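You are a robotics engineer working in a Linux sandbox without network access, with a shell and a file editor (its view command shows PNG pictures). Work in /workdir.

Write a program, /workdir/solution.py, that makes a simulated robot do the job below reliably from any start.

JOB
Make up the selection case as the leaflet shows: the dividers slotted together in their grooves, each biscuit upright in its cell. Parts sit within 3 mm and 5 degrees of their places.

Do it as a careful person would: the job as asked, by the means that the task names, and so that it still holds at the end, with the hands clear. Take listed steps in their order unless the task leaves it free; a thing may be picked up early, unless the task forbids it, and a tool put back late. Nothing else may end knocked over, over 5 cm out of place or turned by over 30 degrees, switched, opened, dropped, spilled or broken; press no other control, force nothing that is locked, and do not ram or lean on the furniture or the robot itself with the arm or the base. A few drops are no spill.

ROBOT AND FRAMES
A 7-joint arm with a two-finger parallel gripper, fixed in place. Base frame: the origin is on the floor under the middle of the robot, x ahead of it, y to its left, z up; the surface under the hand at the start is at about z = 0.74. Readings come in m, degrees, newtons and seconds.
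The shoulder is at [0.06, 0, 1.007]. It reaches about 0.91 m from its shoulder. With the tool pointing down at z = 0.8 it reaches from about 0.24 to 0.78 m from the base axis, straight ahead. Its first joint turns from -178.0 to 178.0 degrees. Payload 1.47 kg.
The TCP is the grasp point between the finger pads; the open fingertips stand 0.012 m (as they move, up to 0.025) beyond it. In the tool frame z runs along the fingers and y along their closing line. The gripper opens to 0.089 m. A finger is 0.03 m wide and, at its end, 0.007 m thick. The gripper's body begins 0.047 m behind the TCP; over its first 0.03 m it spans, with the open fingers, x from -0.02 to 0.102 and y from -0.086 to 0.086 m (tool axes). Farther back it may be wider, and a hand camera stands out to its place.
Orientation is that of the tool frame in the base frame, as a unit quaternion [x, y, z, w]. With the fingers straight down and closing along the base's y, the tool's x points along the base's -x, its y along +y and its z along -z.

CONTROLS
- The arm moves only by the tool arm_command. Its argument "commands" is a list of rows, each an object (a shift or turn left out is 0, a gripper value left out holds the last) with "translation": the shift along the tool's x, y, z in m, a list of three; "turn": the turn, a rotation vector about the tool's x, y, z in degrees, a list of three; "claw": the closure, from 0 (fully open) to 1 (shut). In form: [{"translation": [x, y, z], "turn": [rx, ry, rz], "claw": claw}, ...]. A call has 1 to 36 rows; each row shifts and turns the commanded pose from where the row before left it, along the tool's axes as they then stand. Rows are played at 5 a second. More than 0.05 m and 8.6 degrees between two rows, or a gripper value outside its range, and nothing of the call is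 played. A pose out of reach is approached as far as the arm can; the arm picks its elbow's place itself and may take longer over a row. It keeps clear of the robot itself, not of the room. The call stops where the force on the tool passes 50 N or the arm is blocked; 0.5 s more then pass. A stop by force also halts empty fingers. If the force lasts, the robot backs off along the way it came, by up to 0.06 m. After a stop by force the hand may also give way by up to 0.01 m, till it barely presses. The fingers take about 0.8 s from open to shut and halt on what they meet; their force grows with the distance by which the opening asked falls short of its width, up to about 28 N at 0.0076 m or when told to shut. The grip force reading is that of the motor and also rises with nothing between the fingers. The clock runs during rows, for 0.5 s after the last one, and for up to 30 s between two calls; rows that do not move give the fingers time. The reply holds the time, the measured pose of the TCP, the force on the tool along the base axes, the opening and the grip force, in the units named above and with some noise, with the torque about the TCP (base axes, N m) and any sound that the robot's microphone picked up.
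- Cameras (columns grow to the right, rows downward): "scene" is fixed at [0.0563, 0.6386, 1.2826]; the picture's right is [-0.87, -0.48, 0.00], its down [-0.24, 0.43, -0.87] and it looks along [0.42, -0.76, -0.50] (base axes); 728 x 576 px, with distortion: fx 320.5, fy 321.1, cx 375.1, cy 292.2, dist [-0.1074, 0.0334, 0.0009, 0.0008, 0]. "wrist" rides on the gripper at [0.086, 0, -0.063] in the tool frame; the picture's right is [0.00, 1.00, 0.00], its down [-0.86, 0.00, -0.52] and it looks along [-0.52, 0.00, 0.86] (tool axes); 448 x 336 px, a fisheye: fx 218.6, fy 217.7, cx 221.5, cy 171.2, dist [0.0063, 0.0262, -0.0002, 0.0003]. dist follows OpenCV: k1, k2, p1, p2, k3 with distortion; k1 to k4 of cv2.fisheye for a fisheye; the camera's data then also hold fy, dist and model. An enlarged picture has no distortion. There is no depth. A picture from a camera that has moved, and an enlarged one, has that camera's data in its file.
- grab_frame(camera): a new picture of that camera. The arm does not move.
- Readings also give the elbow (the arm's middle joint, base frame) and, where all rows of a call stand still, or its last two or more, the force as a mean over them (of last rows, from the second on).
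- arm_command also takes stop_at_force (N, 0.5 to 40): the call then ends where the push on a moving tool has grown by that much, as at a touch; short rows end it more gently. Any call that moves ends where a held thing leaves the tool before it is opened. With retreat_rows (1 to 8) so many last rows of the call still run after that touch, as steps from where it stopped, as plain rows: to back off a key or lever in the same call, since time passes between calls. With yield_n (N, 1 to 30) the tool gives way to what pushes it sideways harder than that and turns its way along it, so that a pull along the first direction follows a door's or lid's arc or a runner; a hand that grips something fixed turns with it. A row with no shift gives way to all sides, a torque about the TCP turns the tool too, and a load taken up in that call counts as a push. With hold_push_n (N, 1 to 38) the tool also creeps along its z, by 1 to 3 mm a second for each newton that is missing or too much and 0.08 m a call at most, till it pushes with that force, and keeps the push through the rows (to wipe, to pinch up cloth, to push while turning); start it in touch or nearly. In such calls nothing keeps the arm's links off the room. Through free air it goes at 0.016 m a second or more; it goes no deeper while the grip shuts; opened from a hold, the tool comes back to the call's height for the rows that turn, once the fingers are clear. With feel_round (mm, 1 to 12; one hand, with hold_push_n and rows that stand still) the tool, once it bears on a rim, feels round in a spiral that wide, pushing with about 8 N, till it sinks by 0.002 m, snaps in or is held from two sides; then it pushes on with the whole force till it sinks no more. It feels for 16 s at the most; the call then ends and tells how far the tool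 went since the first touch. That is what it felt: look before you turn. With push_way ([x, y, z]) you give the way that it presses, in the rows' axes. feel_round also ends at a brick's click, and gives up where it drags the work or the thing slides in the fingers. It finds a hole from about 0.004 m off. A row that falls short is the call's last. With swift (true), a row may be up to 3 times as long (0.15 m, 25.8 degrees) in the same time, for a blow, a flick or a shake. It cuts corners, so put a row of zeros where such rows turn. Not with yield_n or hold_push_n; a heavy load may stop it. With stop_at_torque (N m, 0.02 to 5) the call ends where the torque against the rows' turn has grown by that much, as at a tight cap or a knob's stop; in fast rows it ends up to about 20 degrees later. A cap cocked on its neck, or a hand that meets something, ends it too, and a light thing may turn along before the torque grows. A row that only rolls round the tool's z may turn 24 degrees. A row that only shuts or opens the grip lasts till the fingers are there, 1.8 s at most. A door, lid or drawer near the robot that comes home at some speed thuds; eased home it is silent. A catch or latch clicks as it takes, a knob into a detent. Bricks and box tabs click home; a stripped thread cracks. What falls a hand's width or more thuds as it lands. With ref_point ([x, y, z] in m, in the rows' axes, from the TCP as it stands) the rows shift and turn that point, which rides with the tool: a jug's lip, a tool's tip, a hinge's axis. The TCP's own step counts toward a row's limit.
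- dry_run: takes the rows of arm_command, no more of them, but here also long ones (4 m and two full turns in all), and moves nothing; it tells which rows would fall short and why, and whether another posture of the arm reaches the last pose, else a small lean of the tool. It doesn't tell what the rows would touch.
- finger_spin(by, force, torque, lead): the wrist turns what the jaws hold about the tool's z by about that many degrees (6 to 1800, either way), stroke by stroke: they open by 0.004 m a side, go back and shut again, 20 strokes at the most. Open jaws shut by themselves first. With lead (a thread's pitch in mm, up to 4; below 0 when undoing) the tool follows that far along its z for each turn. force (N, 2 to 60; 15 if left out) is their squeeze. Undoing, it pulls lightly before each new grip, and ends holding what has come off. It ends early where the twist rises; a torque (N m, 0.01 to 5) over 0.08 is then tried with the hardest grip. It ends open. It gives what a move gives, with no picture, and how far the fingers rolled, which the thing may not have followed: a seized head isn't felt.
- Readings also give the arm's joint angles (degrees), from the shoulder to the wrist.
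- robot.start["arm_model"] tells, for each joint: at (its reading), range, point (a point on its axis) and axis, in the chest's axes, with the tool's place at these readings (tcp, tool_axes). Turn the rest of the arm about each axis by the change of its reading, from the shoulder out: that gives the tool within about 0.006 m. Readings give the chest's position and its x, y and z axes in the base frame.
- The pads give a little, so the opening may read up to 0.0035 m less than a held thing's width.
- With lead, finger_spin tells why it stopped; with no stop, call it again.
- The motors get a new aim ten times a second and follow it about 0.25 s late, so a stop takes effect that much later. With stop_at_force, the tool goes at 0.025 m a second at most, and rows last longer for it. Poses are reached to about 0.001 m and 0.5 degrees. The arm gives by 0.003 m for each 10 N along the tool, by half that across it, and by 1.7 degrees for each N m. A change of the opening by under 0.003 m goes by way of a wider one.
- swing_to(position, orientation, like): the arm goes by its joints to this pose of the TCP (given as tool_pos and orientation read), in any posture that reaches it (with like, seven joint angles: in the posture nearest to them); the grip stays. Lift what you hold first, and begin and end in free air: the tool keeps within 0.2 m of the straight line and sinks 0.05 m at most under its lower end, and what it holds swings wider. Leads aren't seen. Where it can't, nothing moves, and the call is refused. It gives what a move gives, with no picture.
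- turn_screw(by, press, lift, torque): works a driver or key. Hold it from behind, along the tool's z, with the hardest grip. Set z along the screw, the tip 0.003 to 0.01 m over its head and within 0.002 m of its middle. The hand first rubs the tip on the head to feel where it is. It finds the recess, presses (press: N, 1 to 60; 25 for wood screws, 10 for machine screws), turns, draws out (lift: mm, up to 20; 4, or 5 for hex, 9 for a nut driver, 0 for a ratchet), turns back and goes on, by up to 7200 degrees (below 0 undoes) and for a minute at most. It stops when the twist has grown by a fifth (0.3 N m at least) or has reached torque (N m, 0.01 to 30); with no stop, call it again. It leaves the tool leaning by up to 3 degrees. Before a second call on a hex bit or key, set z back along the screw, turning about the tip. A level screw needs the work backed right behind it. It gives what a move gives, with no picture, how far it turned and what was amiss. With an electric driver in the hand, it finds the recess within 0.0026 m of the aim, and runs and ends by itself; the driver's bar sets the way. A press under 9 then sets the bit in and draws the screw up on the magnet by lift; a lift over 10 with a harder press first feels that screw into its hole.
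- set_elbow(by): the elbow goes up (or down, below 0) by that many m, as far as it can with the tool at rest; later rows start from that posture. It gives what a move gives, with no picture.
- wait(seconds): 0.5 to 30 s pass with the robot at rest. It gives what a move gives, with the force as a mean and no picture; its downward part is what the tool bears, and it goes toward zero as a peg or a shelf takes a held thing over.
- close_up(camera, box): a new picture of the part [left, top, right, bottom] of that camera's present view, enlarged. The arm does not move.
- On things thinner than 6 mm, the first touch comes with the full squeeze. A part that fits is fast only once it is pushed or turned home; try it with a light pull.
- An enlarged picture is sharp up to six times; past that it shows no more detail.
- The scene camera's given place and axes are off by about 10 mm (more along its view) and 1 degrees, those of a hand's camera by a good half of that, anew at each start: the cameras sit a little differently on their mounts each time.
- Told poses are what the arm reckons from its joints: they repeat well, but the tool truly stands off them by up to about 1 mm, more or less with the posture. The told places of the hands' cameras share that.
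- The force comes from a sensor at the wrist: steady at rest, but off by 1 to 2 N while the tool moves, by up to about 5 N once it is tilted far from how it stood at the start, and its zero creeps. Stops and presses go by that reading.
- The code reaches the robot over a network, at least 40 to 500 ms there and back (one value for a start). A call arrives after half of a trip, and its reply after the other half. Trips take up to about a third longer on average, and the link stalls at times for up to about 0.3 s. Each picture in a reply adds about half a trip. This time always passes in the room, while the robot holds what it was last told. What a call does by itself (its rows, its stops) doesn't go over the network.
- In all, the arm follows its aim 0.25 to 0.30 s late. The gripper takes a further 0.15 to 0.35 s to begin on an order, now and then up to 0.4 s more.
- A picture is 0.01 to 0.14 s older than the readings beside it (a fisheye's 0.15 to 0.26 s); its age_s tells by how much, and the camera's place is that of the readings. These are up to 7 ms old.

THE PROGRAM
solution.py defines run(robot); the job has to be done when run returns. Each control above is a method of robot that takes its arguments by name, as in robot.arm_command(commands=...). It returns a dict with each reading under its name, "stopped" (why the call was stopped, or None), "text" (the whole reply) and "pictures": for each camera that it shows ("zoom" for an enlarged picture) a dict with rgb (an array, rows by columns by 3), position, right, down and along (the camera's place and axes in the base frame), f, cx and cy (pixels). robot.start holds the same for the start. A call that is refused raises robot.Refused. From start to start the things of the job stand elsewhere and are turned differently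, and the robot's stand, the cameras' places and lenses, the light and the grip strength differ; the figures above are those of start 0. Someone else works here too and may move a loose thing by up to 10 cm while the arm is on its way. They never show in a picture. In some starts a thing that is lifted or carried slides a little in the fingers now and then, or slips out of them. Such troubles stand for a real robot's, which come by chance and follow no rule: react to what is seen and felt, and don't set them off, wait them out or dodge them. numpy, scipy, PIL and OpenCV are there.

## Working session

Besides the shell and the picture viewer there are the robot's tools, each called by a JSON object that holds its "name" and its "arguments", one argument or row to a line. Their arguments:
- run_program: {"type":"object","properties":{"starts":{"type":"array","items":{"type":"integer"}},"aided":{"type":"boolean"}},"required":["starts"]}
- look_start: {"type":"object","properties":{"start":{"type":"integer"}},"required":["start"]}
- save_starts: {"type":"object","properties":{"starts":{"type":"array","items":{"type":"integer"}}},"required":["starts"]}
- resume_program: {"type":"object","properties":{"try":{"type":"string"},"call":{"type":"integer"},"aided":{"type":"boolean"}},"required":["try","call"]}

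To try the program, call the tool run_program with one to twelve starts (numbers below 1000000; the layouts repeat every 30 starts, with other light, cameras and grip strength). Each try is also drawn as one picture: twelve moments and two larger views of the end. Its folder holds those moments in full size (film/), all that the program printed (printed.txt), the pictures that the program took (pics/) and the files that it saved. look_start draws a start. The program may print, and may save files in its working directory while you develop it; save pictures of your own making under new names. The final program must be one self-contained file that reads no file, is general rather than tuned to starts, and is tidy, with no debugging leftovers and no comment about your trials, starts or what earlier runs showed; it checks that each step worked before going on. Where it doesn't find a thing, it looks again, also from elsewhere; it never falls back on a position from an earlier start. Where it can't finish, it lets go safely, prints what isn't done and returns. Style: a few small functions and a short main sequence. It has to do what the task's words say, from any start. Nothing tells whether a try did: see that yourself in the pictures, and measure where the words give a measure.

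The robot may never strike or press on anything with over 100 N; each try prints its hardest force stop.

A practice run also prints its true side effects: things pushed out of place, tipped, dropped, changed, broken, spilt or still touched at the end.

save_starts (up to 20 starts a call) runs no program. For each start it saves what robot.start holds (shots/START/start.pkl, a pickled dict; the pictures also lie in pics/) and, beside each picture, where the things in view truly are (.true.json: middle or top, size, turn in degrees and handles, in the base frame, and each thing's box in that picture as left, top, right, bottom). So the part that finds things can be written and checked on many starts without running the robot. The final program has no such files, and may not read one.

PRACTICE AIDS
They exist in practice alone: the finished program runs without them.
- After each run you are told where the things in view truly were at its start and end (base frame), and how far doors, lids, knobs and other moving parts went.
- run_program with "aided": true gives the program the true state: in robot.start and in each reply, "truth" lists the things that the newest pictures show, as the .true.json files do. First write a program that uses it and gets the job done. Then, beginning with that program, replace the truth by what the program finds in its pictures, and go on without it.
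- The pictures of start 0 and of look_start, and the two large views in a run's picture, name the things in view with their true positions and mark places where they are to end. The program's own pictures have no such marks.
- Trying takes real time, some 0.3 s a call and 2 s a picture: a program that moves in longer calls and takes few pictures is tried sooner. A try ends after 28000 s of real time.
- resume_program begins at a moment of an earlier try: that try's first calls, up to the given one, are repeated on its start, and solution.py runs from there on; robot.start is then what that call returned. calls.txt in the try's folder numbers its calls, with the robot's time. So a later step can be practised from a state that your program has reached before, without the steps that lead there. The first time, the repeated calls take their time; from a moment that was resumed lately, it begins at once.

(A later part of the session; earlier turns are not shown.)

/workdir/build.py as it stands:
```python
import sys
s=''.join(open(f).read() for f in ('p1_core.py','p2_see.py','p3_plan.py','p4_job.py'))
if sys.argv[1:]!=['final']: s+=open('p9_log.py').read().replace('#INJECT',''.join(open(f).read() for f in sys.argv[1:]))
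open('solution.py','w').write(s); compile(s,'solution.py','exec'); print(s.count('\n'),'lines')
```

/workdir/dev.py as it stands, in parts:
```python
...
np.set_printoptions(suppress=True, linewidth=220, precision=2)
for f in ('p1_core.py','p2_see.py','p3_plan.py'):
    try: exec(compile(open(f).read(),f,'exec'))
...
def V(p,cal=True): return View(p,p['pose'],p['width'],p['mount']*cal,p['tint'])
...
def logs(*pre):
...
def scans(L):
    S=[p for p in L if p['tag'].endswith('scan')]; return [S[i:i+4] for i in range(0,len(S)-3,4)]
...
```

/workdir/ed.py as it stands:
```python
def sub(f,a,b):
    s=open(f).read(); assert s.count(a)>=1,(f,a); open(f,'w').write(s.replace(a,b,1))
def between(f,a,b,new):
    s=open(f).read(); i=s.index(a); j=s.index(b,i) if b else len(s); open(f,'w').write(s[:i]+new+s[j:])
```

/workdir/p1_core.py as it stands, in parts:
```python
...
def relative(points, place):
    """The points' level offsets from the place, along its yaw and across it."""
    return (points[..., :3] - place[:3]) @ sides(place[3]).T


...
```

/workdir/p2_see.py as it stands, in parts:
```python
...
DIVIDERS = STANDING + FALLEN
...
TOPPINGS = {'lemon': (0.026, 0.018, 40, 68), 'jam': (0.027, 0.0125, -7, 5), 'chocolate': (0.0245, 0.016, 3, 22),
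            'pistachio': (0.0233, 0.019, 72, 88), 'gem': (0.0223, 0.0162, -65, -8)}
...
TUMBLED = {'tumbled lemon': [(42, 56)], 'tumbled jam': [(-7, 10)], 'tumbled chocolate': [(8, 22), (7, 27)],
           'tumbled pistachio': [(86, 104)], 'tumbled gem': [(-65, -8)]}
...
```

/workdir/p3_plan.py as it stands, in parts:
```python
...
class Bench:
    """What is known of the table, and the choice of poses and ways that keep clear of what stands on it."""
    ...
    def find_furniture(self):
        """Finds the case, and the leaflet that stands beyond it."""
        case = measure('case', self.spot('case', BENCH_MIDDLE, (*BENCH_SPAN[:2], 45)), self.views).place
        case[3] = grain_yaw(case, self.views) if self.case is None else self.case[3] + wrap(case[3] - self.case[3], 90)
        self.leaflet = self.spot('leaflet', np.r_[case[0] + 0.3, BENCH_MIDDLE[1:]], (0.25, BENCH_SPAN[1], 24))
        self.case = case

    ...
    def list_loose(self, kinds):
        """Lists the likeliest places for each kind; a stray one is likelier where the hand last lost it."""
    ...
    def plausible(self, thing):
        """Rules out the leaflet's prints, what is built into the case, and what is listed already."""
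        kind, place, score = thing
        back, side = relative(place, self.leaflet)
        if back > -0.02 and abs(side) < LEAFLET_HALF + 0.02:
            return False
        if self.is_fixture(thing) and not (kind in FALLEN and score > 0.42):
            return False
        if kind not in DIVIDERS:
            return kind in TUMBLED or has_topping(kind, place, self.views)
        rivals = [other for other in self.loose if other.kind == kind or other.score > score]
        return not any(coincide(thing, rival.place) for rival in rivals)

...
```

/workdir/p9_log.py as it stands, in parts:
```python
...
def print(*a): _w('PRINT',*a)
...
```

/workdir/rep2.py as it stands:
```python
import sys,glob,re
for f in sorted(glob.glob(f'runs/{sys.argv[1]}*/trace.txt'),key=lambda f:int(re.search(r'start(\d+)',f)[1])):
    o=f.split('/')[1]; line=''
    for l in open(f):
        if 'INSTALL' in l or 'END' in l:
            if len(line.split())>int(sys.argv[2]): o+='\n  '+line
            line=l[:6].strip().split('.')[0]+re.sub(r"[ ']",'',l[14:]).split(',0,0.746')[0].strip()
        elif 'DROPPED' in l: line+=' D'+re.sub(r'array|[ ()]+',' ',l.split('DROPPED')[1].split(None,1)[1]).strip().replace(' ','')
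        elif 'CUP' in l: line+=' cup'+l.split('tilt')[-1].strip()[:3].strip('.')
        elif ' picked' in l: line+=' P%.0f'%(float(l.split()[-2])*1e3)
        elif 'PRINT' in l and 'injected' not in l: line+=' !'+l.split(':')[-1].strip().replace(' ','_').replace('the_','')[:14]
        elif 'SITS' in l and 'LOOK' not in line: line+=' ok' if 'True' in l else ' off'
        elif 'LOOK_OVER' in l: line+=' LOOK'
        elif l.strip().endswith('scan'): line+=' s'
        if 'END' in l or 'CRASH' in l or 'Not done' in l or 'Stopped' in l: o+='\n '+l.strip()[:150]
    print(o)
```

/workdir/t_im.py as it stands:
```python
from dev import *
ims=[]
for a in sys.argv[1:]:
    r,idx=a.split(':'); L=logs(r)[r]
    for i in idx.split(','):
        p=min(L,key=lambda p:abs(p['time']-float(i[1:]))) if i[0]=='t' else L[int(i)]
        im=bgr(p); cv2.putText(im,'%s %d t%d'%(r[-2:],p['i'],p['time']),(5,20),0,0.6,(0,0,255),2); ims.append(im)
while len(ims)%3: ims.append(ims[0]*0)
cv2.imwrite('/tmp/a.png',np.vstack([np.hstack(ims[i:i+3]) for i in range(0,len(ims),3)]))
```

{"name": "run_program", "arguments": {
  "starts": [515,516,6004,521,522,523,524,525,526,527],
  "aided": true
}}

```text
start 515: the program ran to its end; ended at 885 s after 498 calls; force stops 0; side effects: none; picture: runs/057_start515/film.png
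truly, at the start (base frame, m): selection case middle [0.596, 0.208, 0.755], turned -90.0 degrees; cream divider middle [0.468, 0.462, 0.76], turned -97.0 degrees; cream divider middle [0.508, 0.457, 0.76], turned -97.0 degrees; black divider middle [0.548, 0.453, 0.76], turned -97.0 degrees; black divider middle [0.588, 0.448, 0.76], turned -97.0 degrees; iced gem middle [0.439, 0.187, 0.754], turned 117.0 degrees; chocolate cup middle [0.331, 0.026, 0.754], turned 0.0 degrees; pistachio macaron middle [0.852, -0.17, 0.754], turned -107.0 degrees; jam drop middle [0.563, -0.135, 0.757], turned -44.0 degrees; lemon round middle [0.69, -0.106, 0.757], turned -84.0 degrees; jam drop middle [0.363, 0.123, 0.754], turned 131.0 degrees; pistachio macaron middle [0.669, 0.03, 0.757], turned 11.0 degrees; chocolate cup middle [0.521, -0.009, 0.757], turned 5.0 degrees; iced gem middle [0.419, -0.05, 0.754], turned 12.0 degrees; baking tray middle [0.594, -0.045, 0.744], turned -90.0 degrees
truly, at the end (base frame, m): selection case middle [0.595, 0.208, 0.755], turned -89.0 degrees; cream divider middle [0.564, 0.207, 0.758], turned -89.0 degrees; cream divider middle [0.627, 0.208, 0.758], turned -89.0 degrees; black divider middle [0.596, 0.176, 0.758], turned -179.0 degrees; black divider middle [0.595, 0.238, 0.758], turned -179.0 degrees; iced gem middle [0.533, 0.268, 0.759], turned -171.0 degrees; chocolate cup middle [0.657, 0.208, 0.759], turned 1.0 degrees; pistachio macaron middle [0.657, 0.27, 0.759], turned -105.0 degrees; jam drop middle [0.595, 0.27, 0.759], turned -43.0 degrees; lemon round middle [0.595, 0.208, 0.759], turned -5.0 degrees; jam drop middle [0.595, 0.145, 0.759], turned 57.0 degrees; pistachio macaron middle [0.533, 0.146, 0.759], turned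 12.0 degrees; chocolate cup middle [0.533, 0.207, 0.759], turned 7.0 degrees; iced gem middle [0.657, 0.145, 0.759], turned 11.0 degrees; baking tray middle [0.597, -0.045, 0.744], turned -90.0 degrees

start 516: the program ran to its end; ended at 961 s after 542 calls; force stops 0; side effects: none; picture: runs/057_start516/film.png
truly, at the start (base frame, m): selection case middle [0.504, 0.156, 0.755], turned -90.0 degrees; cream divider middle [0.552, 0.373, 0.76], turned -71.0 degrees; cream divider middle [0.589, 0.386, 0.76], turned -71.0 degrees; black divider middle [0.627, 0.399, 0.76], turned -71.0 degrees; black divider middle [0.665, 0.412, 0.76], turned -71.0 degrees; iced gem middle [0.86, -0.156, 0.754], turned 12.0 degrees; chocolate cup middle [0.676, 0.221, 0.754], turned 126.0 degrees; pistachio macaron middle [0.672, -0.164, 0.757], turned 44.0 degrees; jam drop middle [0.532, -0.108, 0.757], turned -142.0 degrees; lemon round middle [0.777, -0.128, 0.754], turned 124.0 degrees; jam drop middle [0.406, -0.119, 0.754], turned -163.0 degrees; pistachio macaron middle [0.431, -0.216, 0.754], turned -114.0 degrees; chocolate cup middle [0.614, -0.236, 0.754], turned 159.0 degrees; iced gem middle [0.396, -0.047, 0.754], turned -14.0 degrees; baking tray middle [0.593, -0.102, 0.744], turned -90.0 degrees
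truly, at the end (base frame, m): selection case middle [0.503, 0.156, 0.755], turned -90.0 degrees; cream divider middle [0.472, 0.156, 0.758], turned -90.0 degrees; cream divider middle [0.535, 0.156, 0.758], turned -90.0 degrees; black divider middle [0.503, 0.125, 0.758], turned 0.0 degrees; black divider middle [0.504, 0.187, 0.758], turned -180.0 degrees; iced gem middle [0.564, 0.093, 0.759], turned 12.0 degrees; chocolate cup middle [0.442, 0.156, 0.759], turned 125.0 degrees; pistachio macaron middle [0.441, 0.095, 0.759], turned -146.0 degrees; jam drop middle [0.505, 0.217, 0.759], turned -147.0 degrees; lemon round middle [0.502, 0.156, 0.759], turned 82.0 degrees; jam drop middle [0.503, 0.095, 0.759], turned -165.0 degrees; pistachio macaron middle [0.566, 0.218, 0.759], turned -114.0 degrees; chocolate cup middle [0.567, 0.156, 0.759], turned 159.0 degrees; iced gem middle [0.442, 0.218, 0.759], turned 57.0 degrees; baking tray middle [0.593, -0.105, 0.744], turned -91.0 degrees

start 6004: the program ran to its end; ended at 845 s after 550 calls; force stops 0; side effects: none; picture: runs/057_start6004/film.png
truly, at the start (base frame, m): selection case middle [0.583, 0.085, 0.755], turned -89.0 degrees; cream divider middle [0.523, 0.304, 0.76], turned -60.0 degrees; cream divider middle [0.558, 0.324, 0.76], turned -60.0 degrees; black divider middle [0.593, 0.344, 0.76], turned -60.0 degrees; black divider middle [0.627, 0.364, 0.76], turned -60.0 degrees; iced gem middle [0.581, -0.158, 0.757], turned 78.0 degrees; chocolate cup middle [0.349, -0.233, 0.754], turned 18.0 degrees; pistachio macaron middle [0.649, -0.211, 0.757], turned 101.0 degrees; jam drop middle [0.57, -0.24, 0.757], turned 124.0 degrees; lemon round middle [0.764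, -0.16, 0.754], turned 139.0 degrees; jam drop middle [0.383, 0.074, 0.754], turned 130.0 degrees; pistachio macaron middle [0.753, -0.279, 0.754], turned -117.0 degrees; chocolate cup middle [0.4, -0.012, 0.754], turned 108.0 degrees; iced gem middle [0.511, -0.17, 0.757], turned -15.0 degrees; baking tray middle [0.593, -0.152, 0.744], turned -90.0 degrees; divider rack middle [0.575, 0.334, 0.748], turned -60.0 degrees
truly, at the end (base frame, m): selection case middle [0.589, 0.084, 0.755], turned -91.0 degrees; cream divider middle [0.558, 0.084, 0.758], turned -91.0 degrees; cream divider middle [0.621, 0.083, 0.758], turned -91.0 degrees; black divider middle [0.59, 0.115, 0.758], turned -1.0 degrees; black divider middle [0.589, 0.053, 0.758], turned -1.0 degrees; iced gem middle [0.529, 0.148, 0.759], turned 77.0 degrees; chocolate cup middle [0.651, 0.084, 0.759], turned 16.0 degrees; pistachio macaron middle [0.526, 0.023, 0.759], turned 100.0 degrees; jam drop middle [0.59, 0.147, 0.759], turned 122.0 degrees; lemon round middle [0.591, 0.084, 0.759], turned 155.0 degrees; jam drop middle [0.589, 0.022, 0.759], turned 127.0 degrees; pistachio macaron middle [0.654, 0.144, 0.759], turned -49.0 degrees; chocolate cup middle [0.529, 0.088, 0.759], turned 163.0 degrees; iced gem middle [0.649, 0.021, 0.759], turned 10.0 degrees; baking tray middle [0.598, -0.152, 0.744], turned -90.0 degrees; selection leaflet middle [0.846, 0.111, 0.873], turned -89.0 degrees

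start 521: the program ran to its end; ended at 1098 s after 623 calls; force stops 0; side effects: none; picture: runs/057_start521/film.png
truly, at the start (base frame, m): selection case middle [0.656, 0.055, 0.755], turned -95.0 degrees; cream divider middle [0.602, 0.279, 0.76], turned -84.0 degrees; cream divider middle [0.641, 0.283, 0.76], turned -84.0 degrees; black divider middle [0.681, 0.287, 0.76], turned -84.0 degrees; black divider middle [0.721, 0.291, 0.76], turned -84.0 degrees; iced gem middle [0.727, -0.227, 0.757], turned -39.0 degrees; chocolate cup middle [0.483, 0.205, 0.754], turned -93.0 degrees; pistachio macaron middle [0.568, -0.27, 0.757], turned 7.0 degrees; jam drop middle [0.464, -0.266, 0.754], turned -155.0 degrees; lemon round middle [0.427, -0.123, 0.754], turned 161.0 degrees; jam drop middle [0.713, -0.111, 0.757], turned 141.0 degrees; pistachio macaron middle [0.443, -0.028, 0.754], turned -85.0 degrees; chocolate cup middle [0.589, -0.2, 0.757], turned -97.0 degrees; iced gem middle [0.922, -0.128, 0.754], turned 53.0 degrees; baking tray middle [0.643, -0.202, 0.744], turned -90.0 degrees
truly, at the end (base frame, m): selection case middle [0.656, 0.055, 0.755], turned -95.0 degrees; cream divider middle [0.625, 0.058, 0.758], turned -95.0 degrees; cream divider middle [0.687, 0.052, 0.758], turned -95.0 degrees; black divider middle [0.653, 0.025, 0.758], turned -5.0 degrees; black divider middle [0.659, 0.087, 0.758], turned -5.0 degrees; iced gem middle [0.6, 0.123, 0.759], turned -43.0 degrees; chocolate cup middle [0.717, 0.05, 0.759], turned -100.0 degrees; pistachio macaron middle [0.59, -0.001, 0.759], turned 118.0 degrees; jam drop middle [0.662, 0.116, 0.759], turned -160.0 degrees; lemon round middle [0.655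, 0.055, 0.759], turned 150.0 degrees; jam drop middle [0.649, -0.007, 0.759], turned 137.0 degrees; pistachio macaron middle [0.724, 0.111, 0.759], turned -89.0 degrees; chocolate cup middle [0.594, 0.06, 0.759], turned -105.0 degrees; iced gem middle [0.712, -0.012, 0.759], turned 177.0 degrees; baking tray middle [0.638, -0.201, 0.744], turned -90.0 degrees

start 522: the program ran to its end; ended at 1181 s after 595 calls; force stops 0; side effects: none; picture: runs/057_start522/film.png
truly, at the start (base frame, m): selection case middle [0.599, 0.097, 0.755], turned -88.0 degrees; cream divider middle [0.424, 0.343, 0.76], turned -82.0 degrees; cream divider middle [0.463, 0.348, 0.76], turned -82.0 degrees; black divider middle [0.503, 0.353, 0.76], turned -82.0 degrees; black divider middle [0.543, 0.359, 0.76], turned -82.0 degrees; iced gem middle [0.805, -0.103, 0.754], turned -165.0 degrees; chocolate cup middle [0.399, -0.135, 0.754], turned 112.0 degrees; pistachio macaron middle [0.662, -0.188, 0.757], turned 149.0 degrees; jam drop middle [0.52, -0.222, 0.757], turned -159.0 degrees; lemon round middle [0.373, 0.013, 0.754], turned -126.0 degrees; jam drop middle [0.59, -0.116, 0.757], turned 84.0 degrees; pistachio macaron middle [0.524, -0.302, 0.754], turned -30.0 degrees; chocolate cup middle [0.385, 0.093, 0.754], turned -22.0 degrees; iced gem middle [0.516, -0.118, 0.757], turned 149.0 degrees; divider rack middle [0.483, 0.351, 0.748], turned -82.0 degrees; baking tray middle [0.593, -0.152, 0.744], turned -90.0 degrees
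truly, at the end (base frame, m): selection case middle [0.598, 0.097, 0.755], turned -88.0 degrees; cream divider middle [0.567, 0.096, 0.758], turned -88.0 degrees; cream divider middle [0.63, 0.098, 0.758], turned -88.0 degrees; black divider middle [0.597, 0.128, 0.758], turned 2.0 degrees; black divider middle [0.599, 0.066, 0.758], turned 2.0 degrees; iced gem middle [0.663, 0.037, 0.759], turned -136.0 degrees; chocolate cup middle [0.661, 0.099, 0.759], turned 114.0 degrees; pistachio macaron middle [0.537, 0.033, 0.759], turned 148.0 degrees; jam drop middle [0.596, 0.159, 0.759], turned -157.0 degrees; lemon round middle [0.599, 0.096, 0.759], turned -95.0 degrees; jam drop middle [0.6, 0.035, 0.759], turned 9.0 degrees; pistachio macaron middle [0.658, 0.162, 0.759], turned -30.0 degrees; chocolate cup middle [0.536, 0.095, 0.759], turned -20.0 degrees; iced gem middle [0.534, 0.156, 0.759], turned 149.0 degrees; baking tray middle [0.597, -0.149, 0.744], turned -90.0 degrees

start 523: the program ran to its end; ended at 1135 s after 547 calls; force stops 0; side effects: none; picture: runs/057_start523/film.png
truly, at the start (base frame, m): selection case middle [0.646, 0.143, 0.755], turned -90.0 degrees; cream divider middle [0.563, 0.431, 0.76], turned -103.0 degrees; cream divider middle [0.602, 0.422, 0.76], turned -103.0 degrees; black divider middle [0.641, 0.412, 0.76], turned -103.0 degrees; black divider middle [0.68, 0.403, 0.76], turned -103.0 degrees; iced gem middle [0.879, -0.173, 0.754], turned -43.0 degrees; chocolate cup middle [0.468, 0.0, 0.754], turned -160.0 degrees; pistachio macaron middle [0.664, -0.234, 0.754], turned 3.0 degrees; jam drop middle [0.574, -0.241, 0.754], turned -6.0 degrees; lemon round middle [0.738, -0.085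, 0.757], turned -63.0 degrees; jam drop middle [0.549, -0.04, 0.757], turned 20.0 degrees; pistachio macaron middle [0.721, -0.164, 0.757], turned -124.0 degrees; chocolate cup middle [0.449, -0.07, 0.754], turned 153.0 degrees; iced gem middle [0.654, -0.029, 0.757], turned 140.0 degrees; baking tray middle [0.643, -0.102, 0.744], turned -90.0 degrees
truly, at the end (base frame, m): selection case middle [0.643, 0.143, 0.755], turned -90.0 degrees; cream divider middle [0.612, 0.143, 0.758], turned -90.0 degrees; cream divider middle [0.675, 0.143, 0.758], turned -90.0 degrees; black divider middle [0.643, 0.112, 0.758], turned 180.0 degrees; black divider middle [0.643, 0.174, 0.758], turned -180.0 degrees; iced gem middle [0.706, 0.081, 0.759], turned -42.0 degrees; chocolate cup middle [0.581, 0.144, 0.759], turned -161.0 degrees; pistachio macaron middle [0.705, 0.205, 0.759], turned 10.0 degrees; jam drop middle [0.643, 0.081, 0.759], turned -8.0 degrees; lemon round middle [0.643, 0.143, 0.759], turned -4.0 degrees; jam drop middle [0.644, 0.204, 0.759], turned 19.0 degrees; pistachio macaron middle [0.582, 0.081, 0.759], turned -123.0 degrees; chocolate cup middle [0.705, 0.142, 0.759], turned -43.0 degrees; iced gem middle [0.581, 0.204, 0.759], turned 141.0 degrees; baking tray middle [0.646, -0.097, 0.744], turned -90.0 degrees

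start 524: the program ran to its end; ended at 1024 s after 533 calls; force stops 0; side effects: none; picture: runs/057_start524/film.png
truly, at the start (base frame, m): selection case middle [0.693, 0.096, 0.755], turned -97.0 degrees; cream divider middle [0.627, 0.319, 0.76], turned -88.0 degrees; cream divider middle [0.667, 0.32, 0.76], turned -88.0 degrees; black divider middle [0.707, 0.322, 0.76], turned -88.0 degrees; black divider middle [0.747, 0.323, 0.76], turned -88.0 degrees; iced gem middle [0.899, -0.18, 0.754], turned 89.0 degrees; chocolate cup middle [0.611, -0.14, 0.757], turned 105.0 degrees; pistachio macaron middle [0.865, -0.248, 0.754], turned 30.0 degrees; jam drop middle [0.47, 0.022, 0.754], turned 151.0 degrees; lemon round middle [0.693, -0.162, 0.757], turned -96.0 degrees; jam drop middle [0.458, -0.051, 0.754], turned 10.0 degrees; pistachio macaron middle [0.499, -0.253, 0.754], turned -156.0 degrees; chocolate cup middle [0.509, 0.136, 0.754], turned -12.0 degrees; iced gem middle [0.766, -0.082, 0.757], turned 26.0 degrees; baking tray middle [0.693, -0.152, 0.744], turned -90.0 degrees
truly, at the end (base frame, m): selection case middle [0.693, 0.097, 0.755], turned -97.0 degrees; cream divider middle [0.662, 0.1, 0.758], turned -97.0 degrees; cream divider middle [0.724, 0.093, 0.758], turned -97.0 degrees; black divider middle [0.689, 0.066, 0.758], turned -7.0 degrees; black divider middle [0.697, 0.128, 0.758], turned 173.0 degrees; iced gem middle [0.748, 0.028, 0.759], turned 81.0 degrees; chocolate cup middle [0.631, 0.106, 0.759], turned 95.0 degrees; pistachio macaron middle [0.762, 0.151, 0.759], turned -153.0 degrees; jam drop middle [0.701, 0.157, 0.759], turned 128.0 degrees; lemon round middle [0.692, 0.096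, 0.759], turned -41.0 degrees; jam drop middle [0.686, 0.035, 0.759], turned 4.0 degrees; pistachio macaron middle [0.625, 0.042, 0.759], turned -162.0 degrees; chocolate cup middle [0.755, 0.09, 0.759], turned -19.0 degrees; iced gem middle [0.639, 0.166, 0.759], turned 20.0 degrees; baking tray middle [0.694, -0.152, 0.744], turned -90.0 degrees

start 525: the program ran to its end; ended at 1132 s after 625 calls; force stops 0; side effects: none; picture: runs/057_start525/film.png
truly, at the start (base frame, m): selection case middle [0.582, 0.217, 0.755], turned -88.0 degrees; cream divider middle [0.507, 0.479, 0.76], turned -100.0 degrees; cream divider middle [0.546, 0.472, 0.76], turned -100.0 degrees; black divider middle [0.586, 0.465, 0.76], turned -100.0 degrees; black divider middle [0.625, 0.459, 0.76], turned -100.0 degrees; iced gem middle [0.672, 0.037, 0.757], turned 166.0 degrees; chocolate cup middle [0.575, -0.199, 0.754], turned -26.0 degrees; pistachio macaron middle [0.604, -0.047, 0.757], turned -154.0 degrees; jam drop middle [0.367, 0.069, 0.754], turned -100.0 degrees; lemon round middle [0.668, -0.139, 0.757], turned 15.0 degrees; jam drop middle [0.439, -0.029, 0.754], turned -148.0 degrees; pistachio macaron middle [0.671, -0.053, 0.757], turned -173.0 degrees; chocolate cup middle [0.785, -0.083, 0.754], turned 176.0 degrees; iced gem middle [0.416, 0.166, 0.754], turned -52.0 degrees; baking tray middle [0.593, -0.052, 0.744], turned -90.0 degrees; selection leaflet middle [0.833, 0.2, 0.873], turned -89.0 degrees
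truly, at the end (base frame, m): selection case middle [0.581, 0.216, 0.755], turned -88.0 degrees; cream divider middle [0.549, 0.215, 0.758], turned -88.0 degrees; cream divider middle [0.612, 0.218, 0.758], turned -88.0 degrees; black divider middle [0.582, 0.186, 0.758], turned -177.0 degrees; black divider middle [0.579, 0.248, 0.758], turned -178.0 degrees; iced gem middle [0.517, 0.276, 0.759], turned 170.0 degrees; chocolate cup middle [0.644, 0.22, 0.759], turned -23.0 degrees; pistachio macaron middle [0.521, 0.152, 0.759], turned -150.0 degrees; jam drop middle [0.582, 0.155, 0.759], turned -99.0 degrees; lemon round middle [0.581, 0.217, 0.759], turned -144.0 degrees; jam drop middle [0.578, 0.279, 0.759], turned -76.0 degrees; pistachio macaron middle [0.64, 0.282, 0.759], turned -146.0 degrees; chocolate cup middle [0.519, 0.214, 0.759], turned -111.0 degrees; iced gem middle [0.646, 0.157, 0.759], turned -50.0 degrees; baking tray middle [0.594, -0.07, 0.744], turned -90.0 degrees

start 526: the program ran to its end; ended at 1423 s after 806 calls; force stops 0; side effects: none; picture: runs/057_start526/film.png
truly, at the start (base frame, m): selection case middle [0.514, 0.248, 0.755], turned -96.0 degrees; cream divider middle [0.451, 0.538, 0.76], turned -109.0 degrees; cream divider middle [0.488, 0.525, 0.76], turned -109.0 degrees; black divider middle [0.526, 0.512, 0.76], turned -109.0 degrees; black divider middle [0.564, 0.499, 0.76], turned -109.0 degrees; iced gem middle [0.4, -0.061, 0.754], turned 72.0 degrees; chocolate cup middle [0.579, 0.083, 0.757], turned -109.0 degrees; pistachio macaron middle [0.676, 0.052, 0.757], turned -141.0 degrees; jam drop middle [0.367, 0.06, 0.754], turned -114.0 degrees; lemon round middle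 [0.577, -0.139, 0.754], turned 32.0 degrees; jam drop middle [0.663, 0.144, 0.754], turned 83.0 degrees; pistachio macaron middle [0.566, -0.014, 0.757], turned -49.0 degrees; chocolate cup middle [0.437, 0.08, 0.754], turned 133.0 degrees; iced gem middle [0.676, 0.304, 0.754], turned 158.0 degrees; divider rack middle [0.507, 0.519, 0.748], turned -109.0 degrees
truly, at the end (base frame, m): selection case middle [0.514, 0.248, 0.755], turned -96.0 degrees; cream divider middle [0.483, 0.251, 0.758], turned -96.0 degrees; cream divider middle [0.545, 0.245, 0.758], turned -96.0 degrees; black divider middle [0.511, 0.217, 0.758], turned 174.0 degrees; black divider middle [0.517, 0.279, 0.758], turned 174.0 degrees; iced gem middle [0.569, 0.181, 0.759], turned 71.0 degrees; chocolate cup middle [0.452, 0.253, 0.759], turned -113.0 degrees; pistachio macaron middle [0.445, 0.192, 0.759], turned -148.0 degrees; jam drop middle [0.52, 0.309, 0.759], turned -62.0 degrees; lemon round middle [0.514, 0.249, 0.759], turned 119.0 degrees; jam drop middle [0.507, 0.186, 0.759], turned 74.0 degrees; pistachio macaron middle [0.581, 0.305, 0.759], turned -57.0 degrees; chocolate cup middle [0.576, 0.242, 0.759], turned -173.0 degrees; iced gem middle [0.458, 0.316, 0.759], turned 153.0 degrees; baking tray middle [0.594, -0.002, 0.744], turned -90.0 degrees

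start 527: the program ran to its end; ended at 923 s after 589 calls; force stops 0; side effects: none; picture: runs/057_start527/film.png
truly, at the start (base frame, m): selection case middle [0.65, 0.115, 0.755], turned 5.0 degrees; cream divider middle [0.562, 0.327, 0.76], turned -68.0 degrees; cream divider middle [0.599, 0.342, 0.76], turned -68.0 degrees; black divider middle [0.636, 0.357, 0.76], turned -68.0 degrees; black divider middle [0.673, 0.373, 0.76], turned -68.0 degrees; iced gem middle [0.425, -0.232, 0.754], turned -102.0 degrees; chocolate cup middle [0.813, -0.148, 0.754], turned -141.0 degrees; pistachio macaron middle [0.469, 0.042, 0.754], turned 67.0 degrees; jam drop middle [0.499, -0.24, 0.757], turned 168.0 degrees; lemon round middle [0.638, -0.29, 0.754], turned -175.0 degrees; jam drop middle [0.656, -0.064, 0.757], turned 65.0 degrees; pistachio macaron middle [0.608, -0.221, 0.757], turned 0.0 degrees; chocolate cup middle [0.521, -0.101, 0.757], turned -130.0 degrees; iced gem middle [0.738, -0.194, 0.754], turned 107.0 degrees; baking tray middle [0.593, -0.152, 0.744], turned -90.0 degrees
truly, at the end (base frame, m): selection case middle [0.65, 0.115, 0.755], turned 5.0 degrees; cream divider middle [0.647, 0.147, 0.758], turned 5.0 degrees; cream divider middle [0.652, 0.085, 0.758], turned 5.0 degrees; black divider middle [0.681, 0.118, 0.758], turned -85.0 degrees; black divider middle [0.619, 0.113, 0.758], turned -85.0 degrees; iced gem middle [0.706, 0.182, 0.759], turned -16.0 degrees; chocolate cup middle [0.646, 0.178, 0.759], turned -68.0 degrees; pistachio macaron middle [0.765, 0.091, 0.764], turned 94.0 degrees; jam drop middle [0.712, 0.12, 0.759], turned 174.0 degrees; lemon round middle [0.651, 0.116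, 0.759], turned -7.0 degrees; jam drop middle [0.588, 0.111, 0.759], turned 139.0 degrees; pistachio macaron middle [0.583, 0.172, 0.759], turned 4.0 degrees; chocolate cup middle [0.655, 0.053, 0.759], turned -110.0 degrees; iced gem middle [0.592, 0.048, 0.759], turned 111.0 degrees; baking tray middle [0.593, -0.152, 0.744], turned -90.0 degrees
```

```bash
cd /workdir && python3 rep2.py 057 6 | cut -c1-260
```

```text
057_start515
  226(jam,-1,0 P40 D[-4.,-5.],82,19 s cup82 !felt1 P38 cup180 P40 cup82 P39 P39 ok
  656(gem,1,1 P40 D[-14.,-37.],8,39 s P40 off P36 ok
  779(gem,-1,-1 P40 D[19.,16.],0,37 s off P40 ok LOOK !884.0_PRINT_Th
 884.0 END [0.5 1.1 1.1 1.1 0.  1.5 1.1 0.1 1.1 1.5 1.5 1.4 2.4] tilt 0.0 cpu 26
057_start516
  256(jam,1,0 P40 D[-22.,-34.],0,37 s P40 off P38 ok
  454(pistachio,-1,1 P40 D[11.,-9.],126,21 s cup126 !felt1 P26 cup82 P39 P39 ok
  673(gem,1,1 P40 D[3.,-7.],82,19 s cup82 !felt1 P37 cup180 P39 cup105 P39 P39 ok
 960.9 END [0.  1.  1.  0.  1.  1.  2.2 1.  2.  1.  1.  1.  1.4] tilt 0.0 cpu 28
057_start521
  180(lemon,0,0 P40 D[-22.,-14.],0,37 s off P40 ok
  415(pistachio,-1,1 P40 D[1.,8.],82,19 s cup82 !felt1 !held_thing_lef s cup82 !felt1 P37 cup180 P39 cup82 P39 P39 ok
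  796(gem,-1,-1 P39 P40 D[7.,3.],82,19 s cup82 !felt1 P38 cup180 P40 cup105 P39 P40 ok LOOK
 1097.6 END [0.3 0.3 1.2 0.9 1.  1.6 1.  0.5 0.9 1.2 0.9 0.9 0.4] tilt 0.0 cpu 33
057_start522
  236(jam,-1,0 P40 D[7.,9.],134,21 s cup134 !felt1 P37 cup180 P40 cup105 P39 P40 ok
  593(pistachio,-1,1 P40 D[-9.,-2.],135,21 s cup135 !felt1 P39 cup82 P39 P40 ok
  860(gem,-1,-1 P40 D[-10.,-9.],129,21 s cup129 !felt1 P38 cup82 P26 cup82 P39 cup180 P40 cup105 P39 P40 ok LOOK !1180.3_PRINT_T
 1180.3 END [0.1 1.  0.1 0.1 1.4 0.2 0.2 0.2 1.1 1.2 0.9 0.8 0.9] tilt 0.0 cpu 29
057_start523
  400(chocolate,0,-1 P40 D[59.,-4.],82,19 s !felt0 cup82 !felt0 !felt0 cup82 !felt1 P40 cup82 P39 P40 ok
  750(pistachio,1,-1 P40 D[-30.,49.],8,38 s s P39 off P38 ok
  961(gem,-1,-1 P39 P40 D[35.,35.],0,37 s s P40 ok LOOK !1133.5_PRINT_T
 1133.5 END [0.  1.  0.  0.  0.  0.  1.4 1.  1.  1.  0.  1.  1. ] tilt 0.0 cpu 30
057_start524
  479(pistachio,-1,1 P40 P39 D[-1.,112.],180,7 s P39 ok
  608(pistachio,1,-1 s cup180 P38 cup105 P38 P39 D[11.,3.],126,21 s cup126 !felt1 P38 cup82 P38 P38 ok
 1023.7 END [0.8 0.3 0.3 0.3 1.4 0.7 1.6 1.5 0.7 1.5 0.1 0.1 1. ] tilt 2.0 cpu 37
057_start525
  228(lemon,0,0 P40 D[4.,63.],82,19 s cup82 !felt1 P37 !held_thing_lef s cup82 !felt1 P37 !held_thing_lef s cup180 P40 cup105 P39 P40 ok
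  689(chocolate,0,-1 P40 D[-31.,3.],0,37 s off P40 ok
  811(pistachio,1,-1 P40 D[-3.,6.],82,19 s cup82 !felt1 P39 cup180 P40 cup105 P39 P40 ok
 1131.5 END [1.  0.9 1.4 1.  1.  1.5 1.3 0.2 2.1 0.2 2.  0.2 1.2] tilt 0.0 cpu 58
057_start526
  203(black,-0.5,0,90,0.746) P24 !held_thing_lef s P24 ok P4 off P4 off P4 off P4 ok P4 ok
  451(lemon,0,0 P33 !held_thing_lef s P39 !held_thing_lef s cup82 P39 P39 !held_thing_lef s P40 ok
  669(jam,-1,0 P40 D[-6.,-1.],82,19 s cup82 !felt1 P37 cup180 P40 cup105 P39 P40 ok
  863(jam,1,0 P40 D[-9.,4.],126,21 s cup126 !felt1 P38 cup82 P39 P39 ok
  1068(chocolate,0,-1 P40 D[73.,-0.],130,21 s cup130 !felt1 P39 cup180 P39 cup105 P39 P40 ok
 1422.6 END [0.3 0.3 0.3 0.3 1.  0.6 0.8 1.5 0.6 1.2 2.1 0.8 1.2] tilt 0.0 cpu 81
057_start527
  165(lemon,0,0 P40 D[-58.,2.],105,20 s cup105 !felt1 P39 P37 s cup180 !felt1 P37 cup82 P39 P39 ok
  570(chocolate,0,-1 P40 D[1.,35.],9,38 s P40 off P38 ok
  734(pistachio,1,-1 P40 D[51.,28.],92,18 s s s !felt0 !felt0 !felt0 !it_is_not_to_b
 922.8 PRINT Not done: pistachio biscuit for place (1, -1)
 922.8 END [ 1.2  1.1  0.3  0.7  1.4  1.4  0.5  1.9  0.5  0.7 58.8  0.4  1.6] tilt 90.0 cpu 45
057_start6004
  204(lemon,0,0 P40 D[1.,-71.],82,20 s cup82 !felt1 P36 P40 ok
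  653(gem,-1,-1 s cup82 P39 cup180 P39 cup105 P39 P39 ok LOOK !844.6_PRINT_Th
 844.6 END [0.5 1.1 0.5 0.5 2.  1.1 1.  3.5 1.1 0.1 2.1 1.3 0.9] tilt 0.0 cpu 41
```

```bash
cd /workdir && grep -A12 LOOK_OVER runs/057_start6004/trace.txt | cut -c1-150 | head -14;  grep "SITS\|INSTALL" runs/057_start6004/trace.txt | cut -c1-100 | sed -n 9,22p; awk '$1>750 && $1<860' runs/057_start527/trace.txt | grep -v measure | cut -c1-260 | head -30; python3 t_im.py 057_start527:t775,t778,t781
```

```text
 832.4   LOOK_OVER
 842.0   measure 132 look_over case [ 0.589   0.0836  0.74   88.6   ] s0.35 err [ 0.  -0.4  0. ] dyaw -0.4 tilt 0
 842.0   measure 132 look_over lemon [ 0.5905  0.0836  0.746  88.6   ] s0.46 err [-0.5 -0.4  0. ] dyaw -0.0 tilt 0
 842.0   SITS True lemon [ 0.  -1.5  0. ] s0.46
 842.0   measure 132 look_over jam [ 0.588   0.0221  0.746  88.6   ] s0.35 err [-1.   0.1  0. ] dyaw -0.0 tilt 0
 842.0   SITS True jam [ 0.5 -0.5  0. ] s0.35
 842.0   measure 132 look_over jam [ 0.5897  0.1467  0.746  88.6   ] s0.38 err [-0.3 -0.3  0. ] dyaw -0.0 tilt 0
 842.0   SITS True jam [1.1 0.9 0. ] s0.38
 842.0   measure 132 look_over chocolate [ 0.528   0.0871  0.746  88.6   ] s0.29 err [-1.  -0.9  0. ] dyaw -0.0 tilt 0
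 842.0   SITS True chocolate [ 2.  -0.9  0. ] s0.29
 842.0   measure 132 look_over chocolate [ 0.6504  0.0832  0.746  88.6   ] s0.34 err [-0.6 -0.8  0. ] dyaw 0.0 tilt 0
 842.0   SITS True chocolate [1.1 0.6 0. ] s0.34
 842.0   measure 132 look_over pistachio [ 0.5253  0.0227  0.746  88.6   ] s0.34 err [-0.7 -0.3  0. ] dyaw -0.0 tilt 0
 204.5 INSTALL ('lemon', 0, 0, 0, 0.746)
 343.3   SITS True lemon [-0.1 -1.7  0.4] s0.45
 343.3 INSTALL ('jam', -1, 0, 0, 0.746)
 373.9   SITS True jam [-0.8 -1.2  0. ] s0.37
 373.9 INSTALL ('jam', 1, 0, 0, 0.746)
 407.3   SITS True jam [ 1.2  0.5 -0.5] s0.34
 407.3 INSTALL ('chocolate', 0, 1, 0, 0.746)
 483.8   SITS True chocolate [ 1.8 -0.8 -0.2] s0.54
 483.8 INSTALL ('chocolate', 0, -1, 0, 0.746)
 518.0   SITS True chocolate [1.4 0.9 0.8] s0.59
 518.0 INSTALL ('pistachio', -1, 1, 0, 0.746)
 550.7   SITS True pistachio [0.8 0.8 2.4] s0.39
 550.7 INSTALL ('pistachio', 1, -1, 0, 0.746)
 585.8   SITS True pistachio [-0.9  0.2  1.8] s0.36
 759.6 PRINT DROPPED pistachio (array([51., 28.]), 92, 18)
 759.6 PRINT pistachio biscuit for place (1, -1): injected
 759.6 scan
 770.5 loose gem(0.74,-0.19)0.50 gem(0.42,-0.23)0.49 tumled(0.42,-0.23)0.25 tumled(0.74,-0.19)0.25
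 770.5 scan
 782.6 loose gem(0.74,-0.19)0.50 gem(0.42,-0.23)0.48 tumled(0.74,-0.19)0.25
 782.6 scan
 795.0 loose gem(0.42,-0.23)0.50 gem(0.74,-0.19)0.49 tumled(0.42,-0.23)0.25 tumled(0.74,-0.19)0.25
 802.8   sight 130 pistachio [0.593  0.0485 0.746  4.65  ] s0.00 err [  10.  -123.5    0. ] dyaw 0.0 tilt 0
 811.5    lower [ 0.2 -0.5  2.2] [-1.3, 0.4, 1.0]
 812.9 PRINT FELT: felt0
 816.3   sight 131 pistachio [0.7066 0.1821 0.746  4.65  ] s0.00 err [-59.4  92.1  11. ] dyaw -0.0 tilt 91
 824.8    lower [-0.4 -0.7  2.2] [-0.4, 0.4, 0.4]
 826.2 PRINT FELT: felt0
 829.8   sight 132 pistachio [0.7166 0.0585 0.746  4.65  ] s0.00 err [-49.4 -32.5  11. ] dyaw 0.0 tilt 90
 838.6    lower [ 1.1 -0.3  2.3] [-0.9, 0.3, 0.8]
 840.0 PRINT FELT: felt0
 840.0 PRINT pistachio biscuit for place (1, -1): it is not to be found within reach
 840.0 INSTALL ('gem', 1, 1, 0, 0.746)
 845.5   sight 133 gem [ 0.4247 -0.232   0.742   0.    ] s0.37 err [-0.3  0.   2. ] dyaw -0.0 tilt 0
 847.3   tri 134 gem [ 0.4245 -0.2322  0.7401  0.    ] s0.37 err [-0.5 -0.2  0.1] dyaw -0.0 tilt 0
 854.1    lower [-0.1  0.2 -0.4] [-0.7, 0.4, 0.1]
 857.1   picked [ 0.4243 -0.2322  0.7792  9.9848  0.3625  0.1984] 0.0397 23.2
```

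View /tmp/a.png

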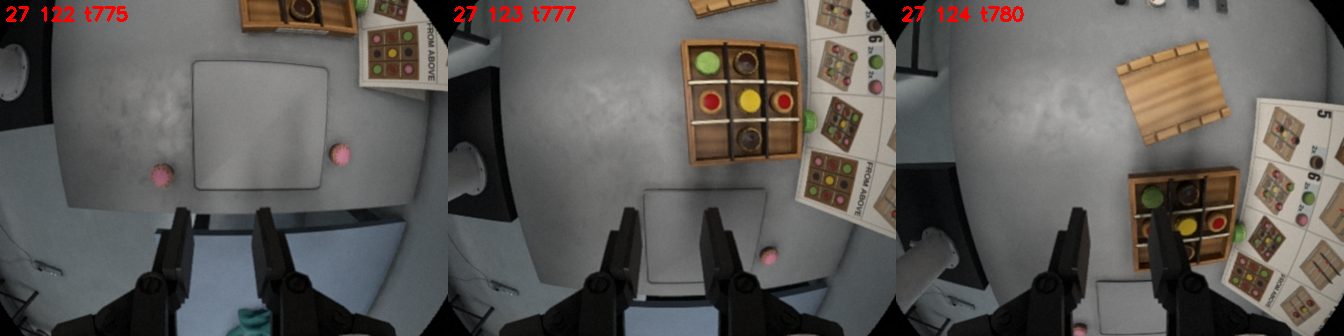

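```bash
cd /workdir && cat > e4.py <<'EOF'
from ed import *
sub('p3_plan.py',"if back > -0.02 and abs(side)","if back > (-0.02 if kind in DIVIDERS else -0.003) and abs(side)")
EOF
python3 e4.py && cat > t_lf.py <<'EOF'
from dev import *
exec(open('p4_job.py').read())
import glob
class A: taken_from=None
n=0
for d in sorted(glob.glob('runs/05[1457]_*/log.pkl')):
    r=d.split('/')[1]; L=logs(r)[r]; S=scans(L)[0]
    b=Bench(A); b.views=[V(p) for p in S]; b.find_furniture(); b.list_loose([*TOPPINGS,*TUMBLED]); n+=1
    o=[(t.kind,round(t.score,2),round(relative(t.place,b.leaflet)[0],3)) for t in b.loose if relative(t.place,b.leaflet)[0]>-0.02 and abs(relative(t.place,b.leaflet)[1])<0.23]
    if o: print(r,o)
print(n)
EOF
time python3 t_lf.py
```

```text
44
real	6m57.330s
user	7m59.843s
sys	0m22.158s
```

```bash
cd /workdir && python3 build.py final && awk 'length>120{print FILENAME": "FNR}' solution.py; python3 -m pyflakes solution.py 2>&1 | head; python3 - <<'EOF'
import ast,re,collections
s=open('/workdir/solution.py').read(); t=ast.parse(s)
names=collections.Counter(re.findall(r'[A-Za-z_]\w*',s))
defs=[n.name for n in ast.walk(t) if isinstance(n,(ast.FunctionDef,ast.ClassDef))]
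print('unused defs',[d for d in defs if names[d]<2]); print('unused consts',[n for n in names if n.isupper() and len(n)>2 and names[n]<2])
for f in ast.walk(t):
    if isinstance(f,ast.FunctionDef):
        st={n.id for n in ast.walk(f) if isinstance(n,ast.Name) and isinstance(n.ctx,ast.Store)}|{a.arg for a in f.args.args}
        ld={n.id for n in ast.walk(f) if isinstance(n,ast.Name) and isinstance(n.ctx,ast.Load)}
        if st-ld-{'_','self'}: print(f.name,st-ld)
print(max((f.end_lineno-f.lineno+1,f.name) for f in ast.walk(t) if isinstance(f,ast.FunctionDef)), len(defs))
print(re.findall(r'open\(|pickle|truth|start \d|trial',s))
EOF
```

```text
1245 lines
python3.13: No module named pyflakes
unused defs []
unused consts []
(23, 'refine') 137
[]
```

```bash
cd /workdir && cp solution.py final_v3.py && mkdir -p old4 && cp p?_*.py old4/ && cat judge.py
```

```text
import re,sys,numpy as np
P=[('cream',0,.5,0),('cream',0,-.5,0),('black',.5,0,90),('black',-.5,0,90),('lemon',0,0,0),('jam',-1,0,0),('jam',1,0,0),('choc',0,1,0),('choc',0,-1,0),('pist',-1,1,0),('pist',1,-1,0),('gem',1,1,0),('gem',-1,-1,0)]
for line in sys.stdin:
    if not line.strip(): continue
    name,rest=line.split(':'); T=[(w[0],np.array(w[1:],float)) for w in map(str.split,rest.split(';'))]
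    c=T[0][1]; a=np.radians(c[3]); u,v=np.array([np.cos(a),np.sin(a)]),np.array([-np.sin(a),np.cos(a)]); E=[];Y=[]
    for k,i,j,t in P:
        g=np.r_[c[:2]+62*(i*u+j*v),758 if k in('cream','black') else 759]
        d,q=min(((np.linalg.norm(q[:3]-g),tuple(q)) for n,q in T if n==k),default=(99,None)); E.append(d if d<30 else np.nan)
        if q and len(q)>3: Y.append(abs((q[3]-c[3]-t+90)%180-90))
    print(name,np.round(E,1),'max',np.nanmax(E).round(1),'yaw',max(Y))
```

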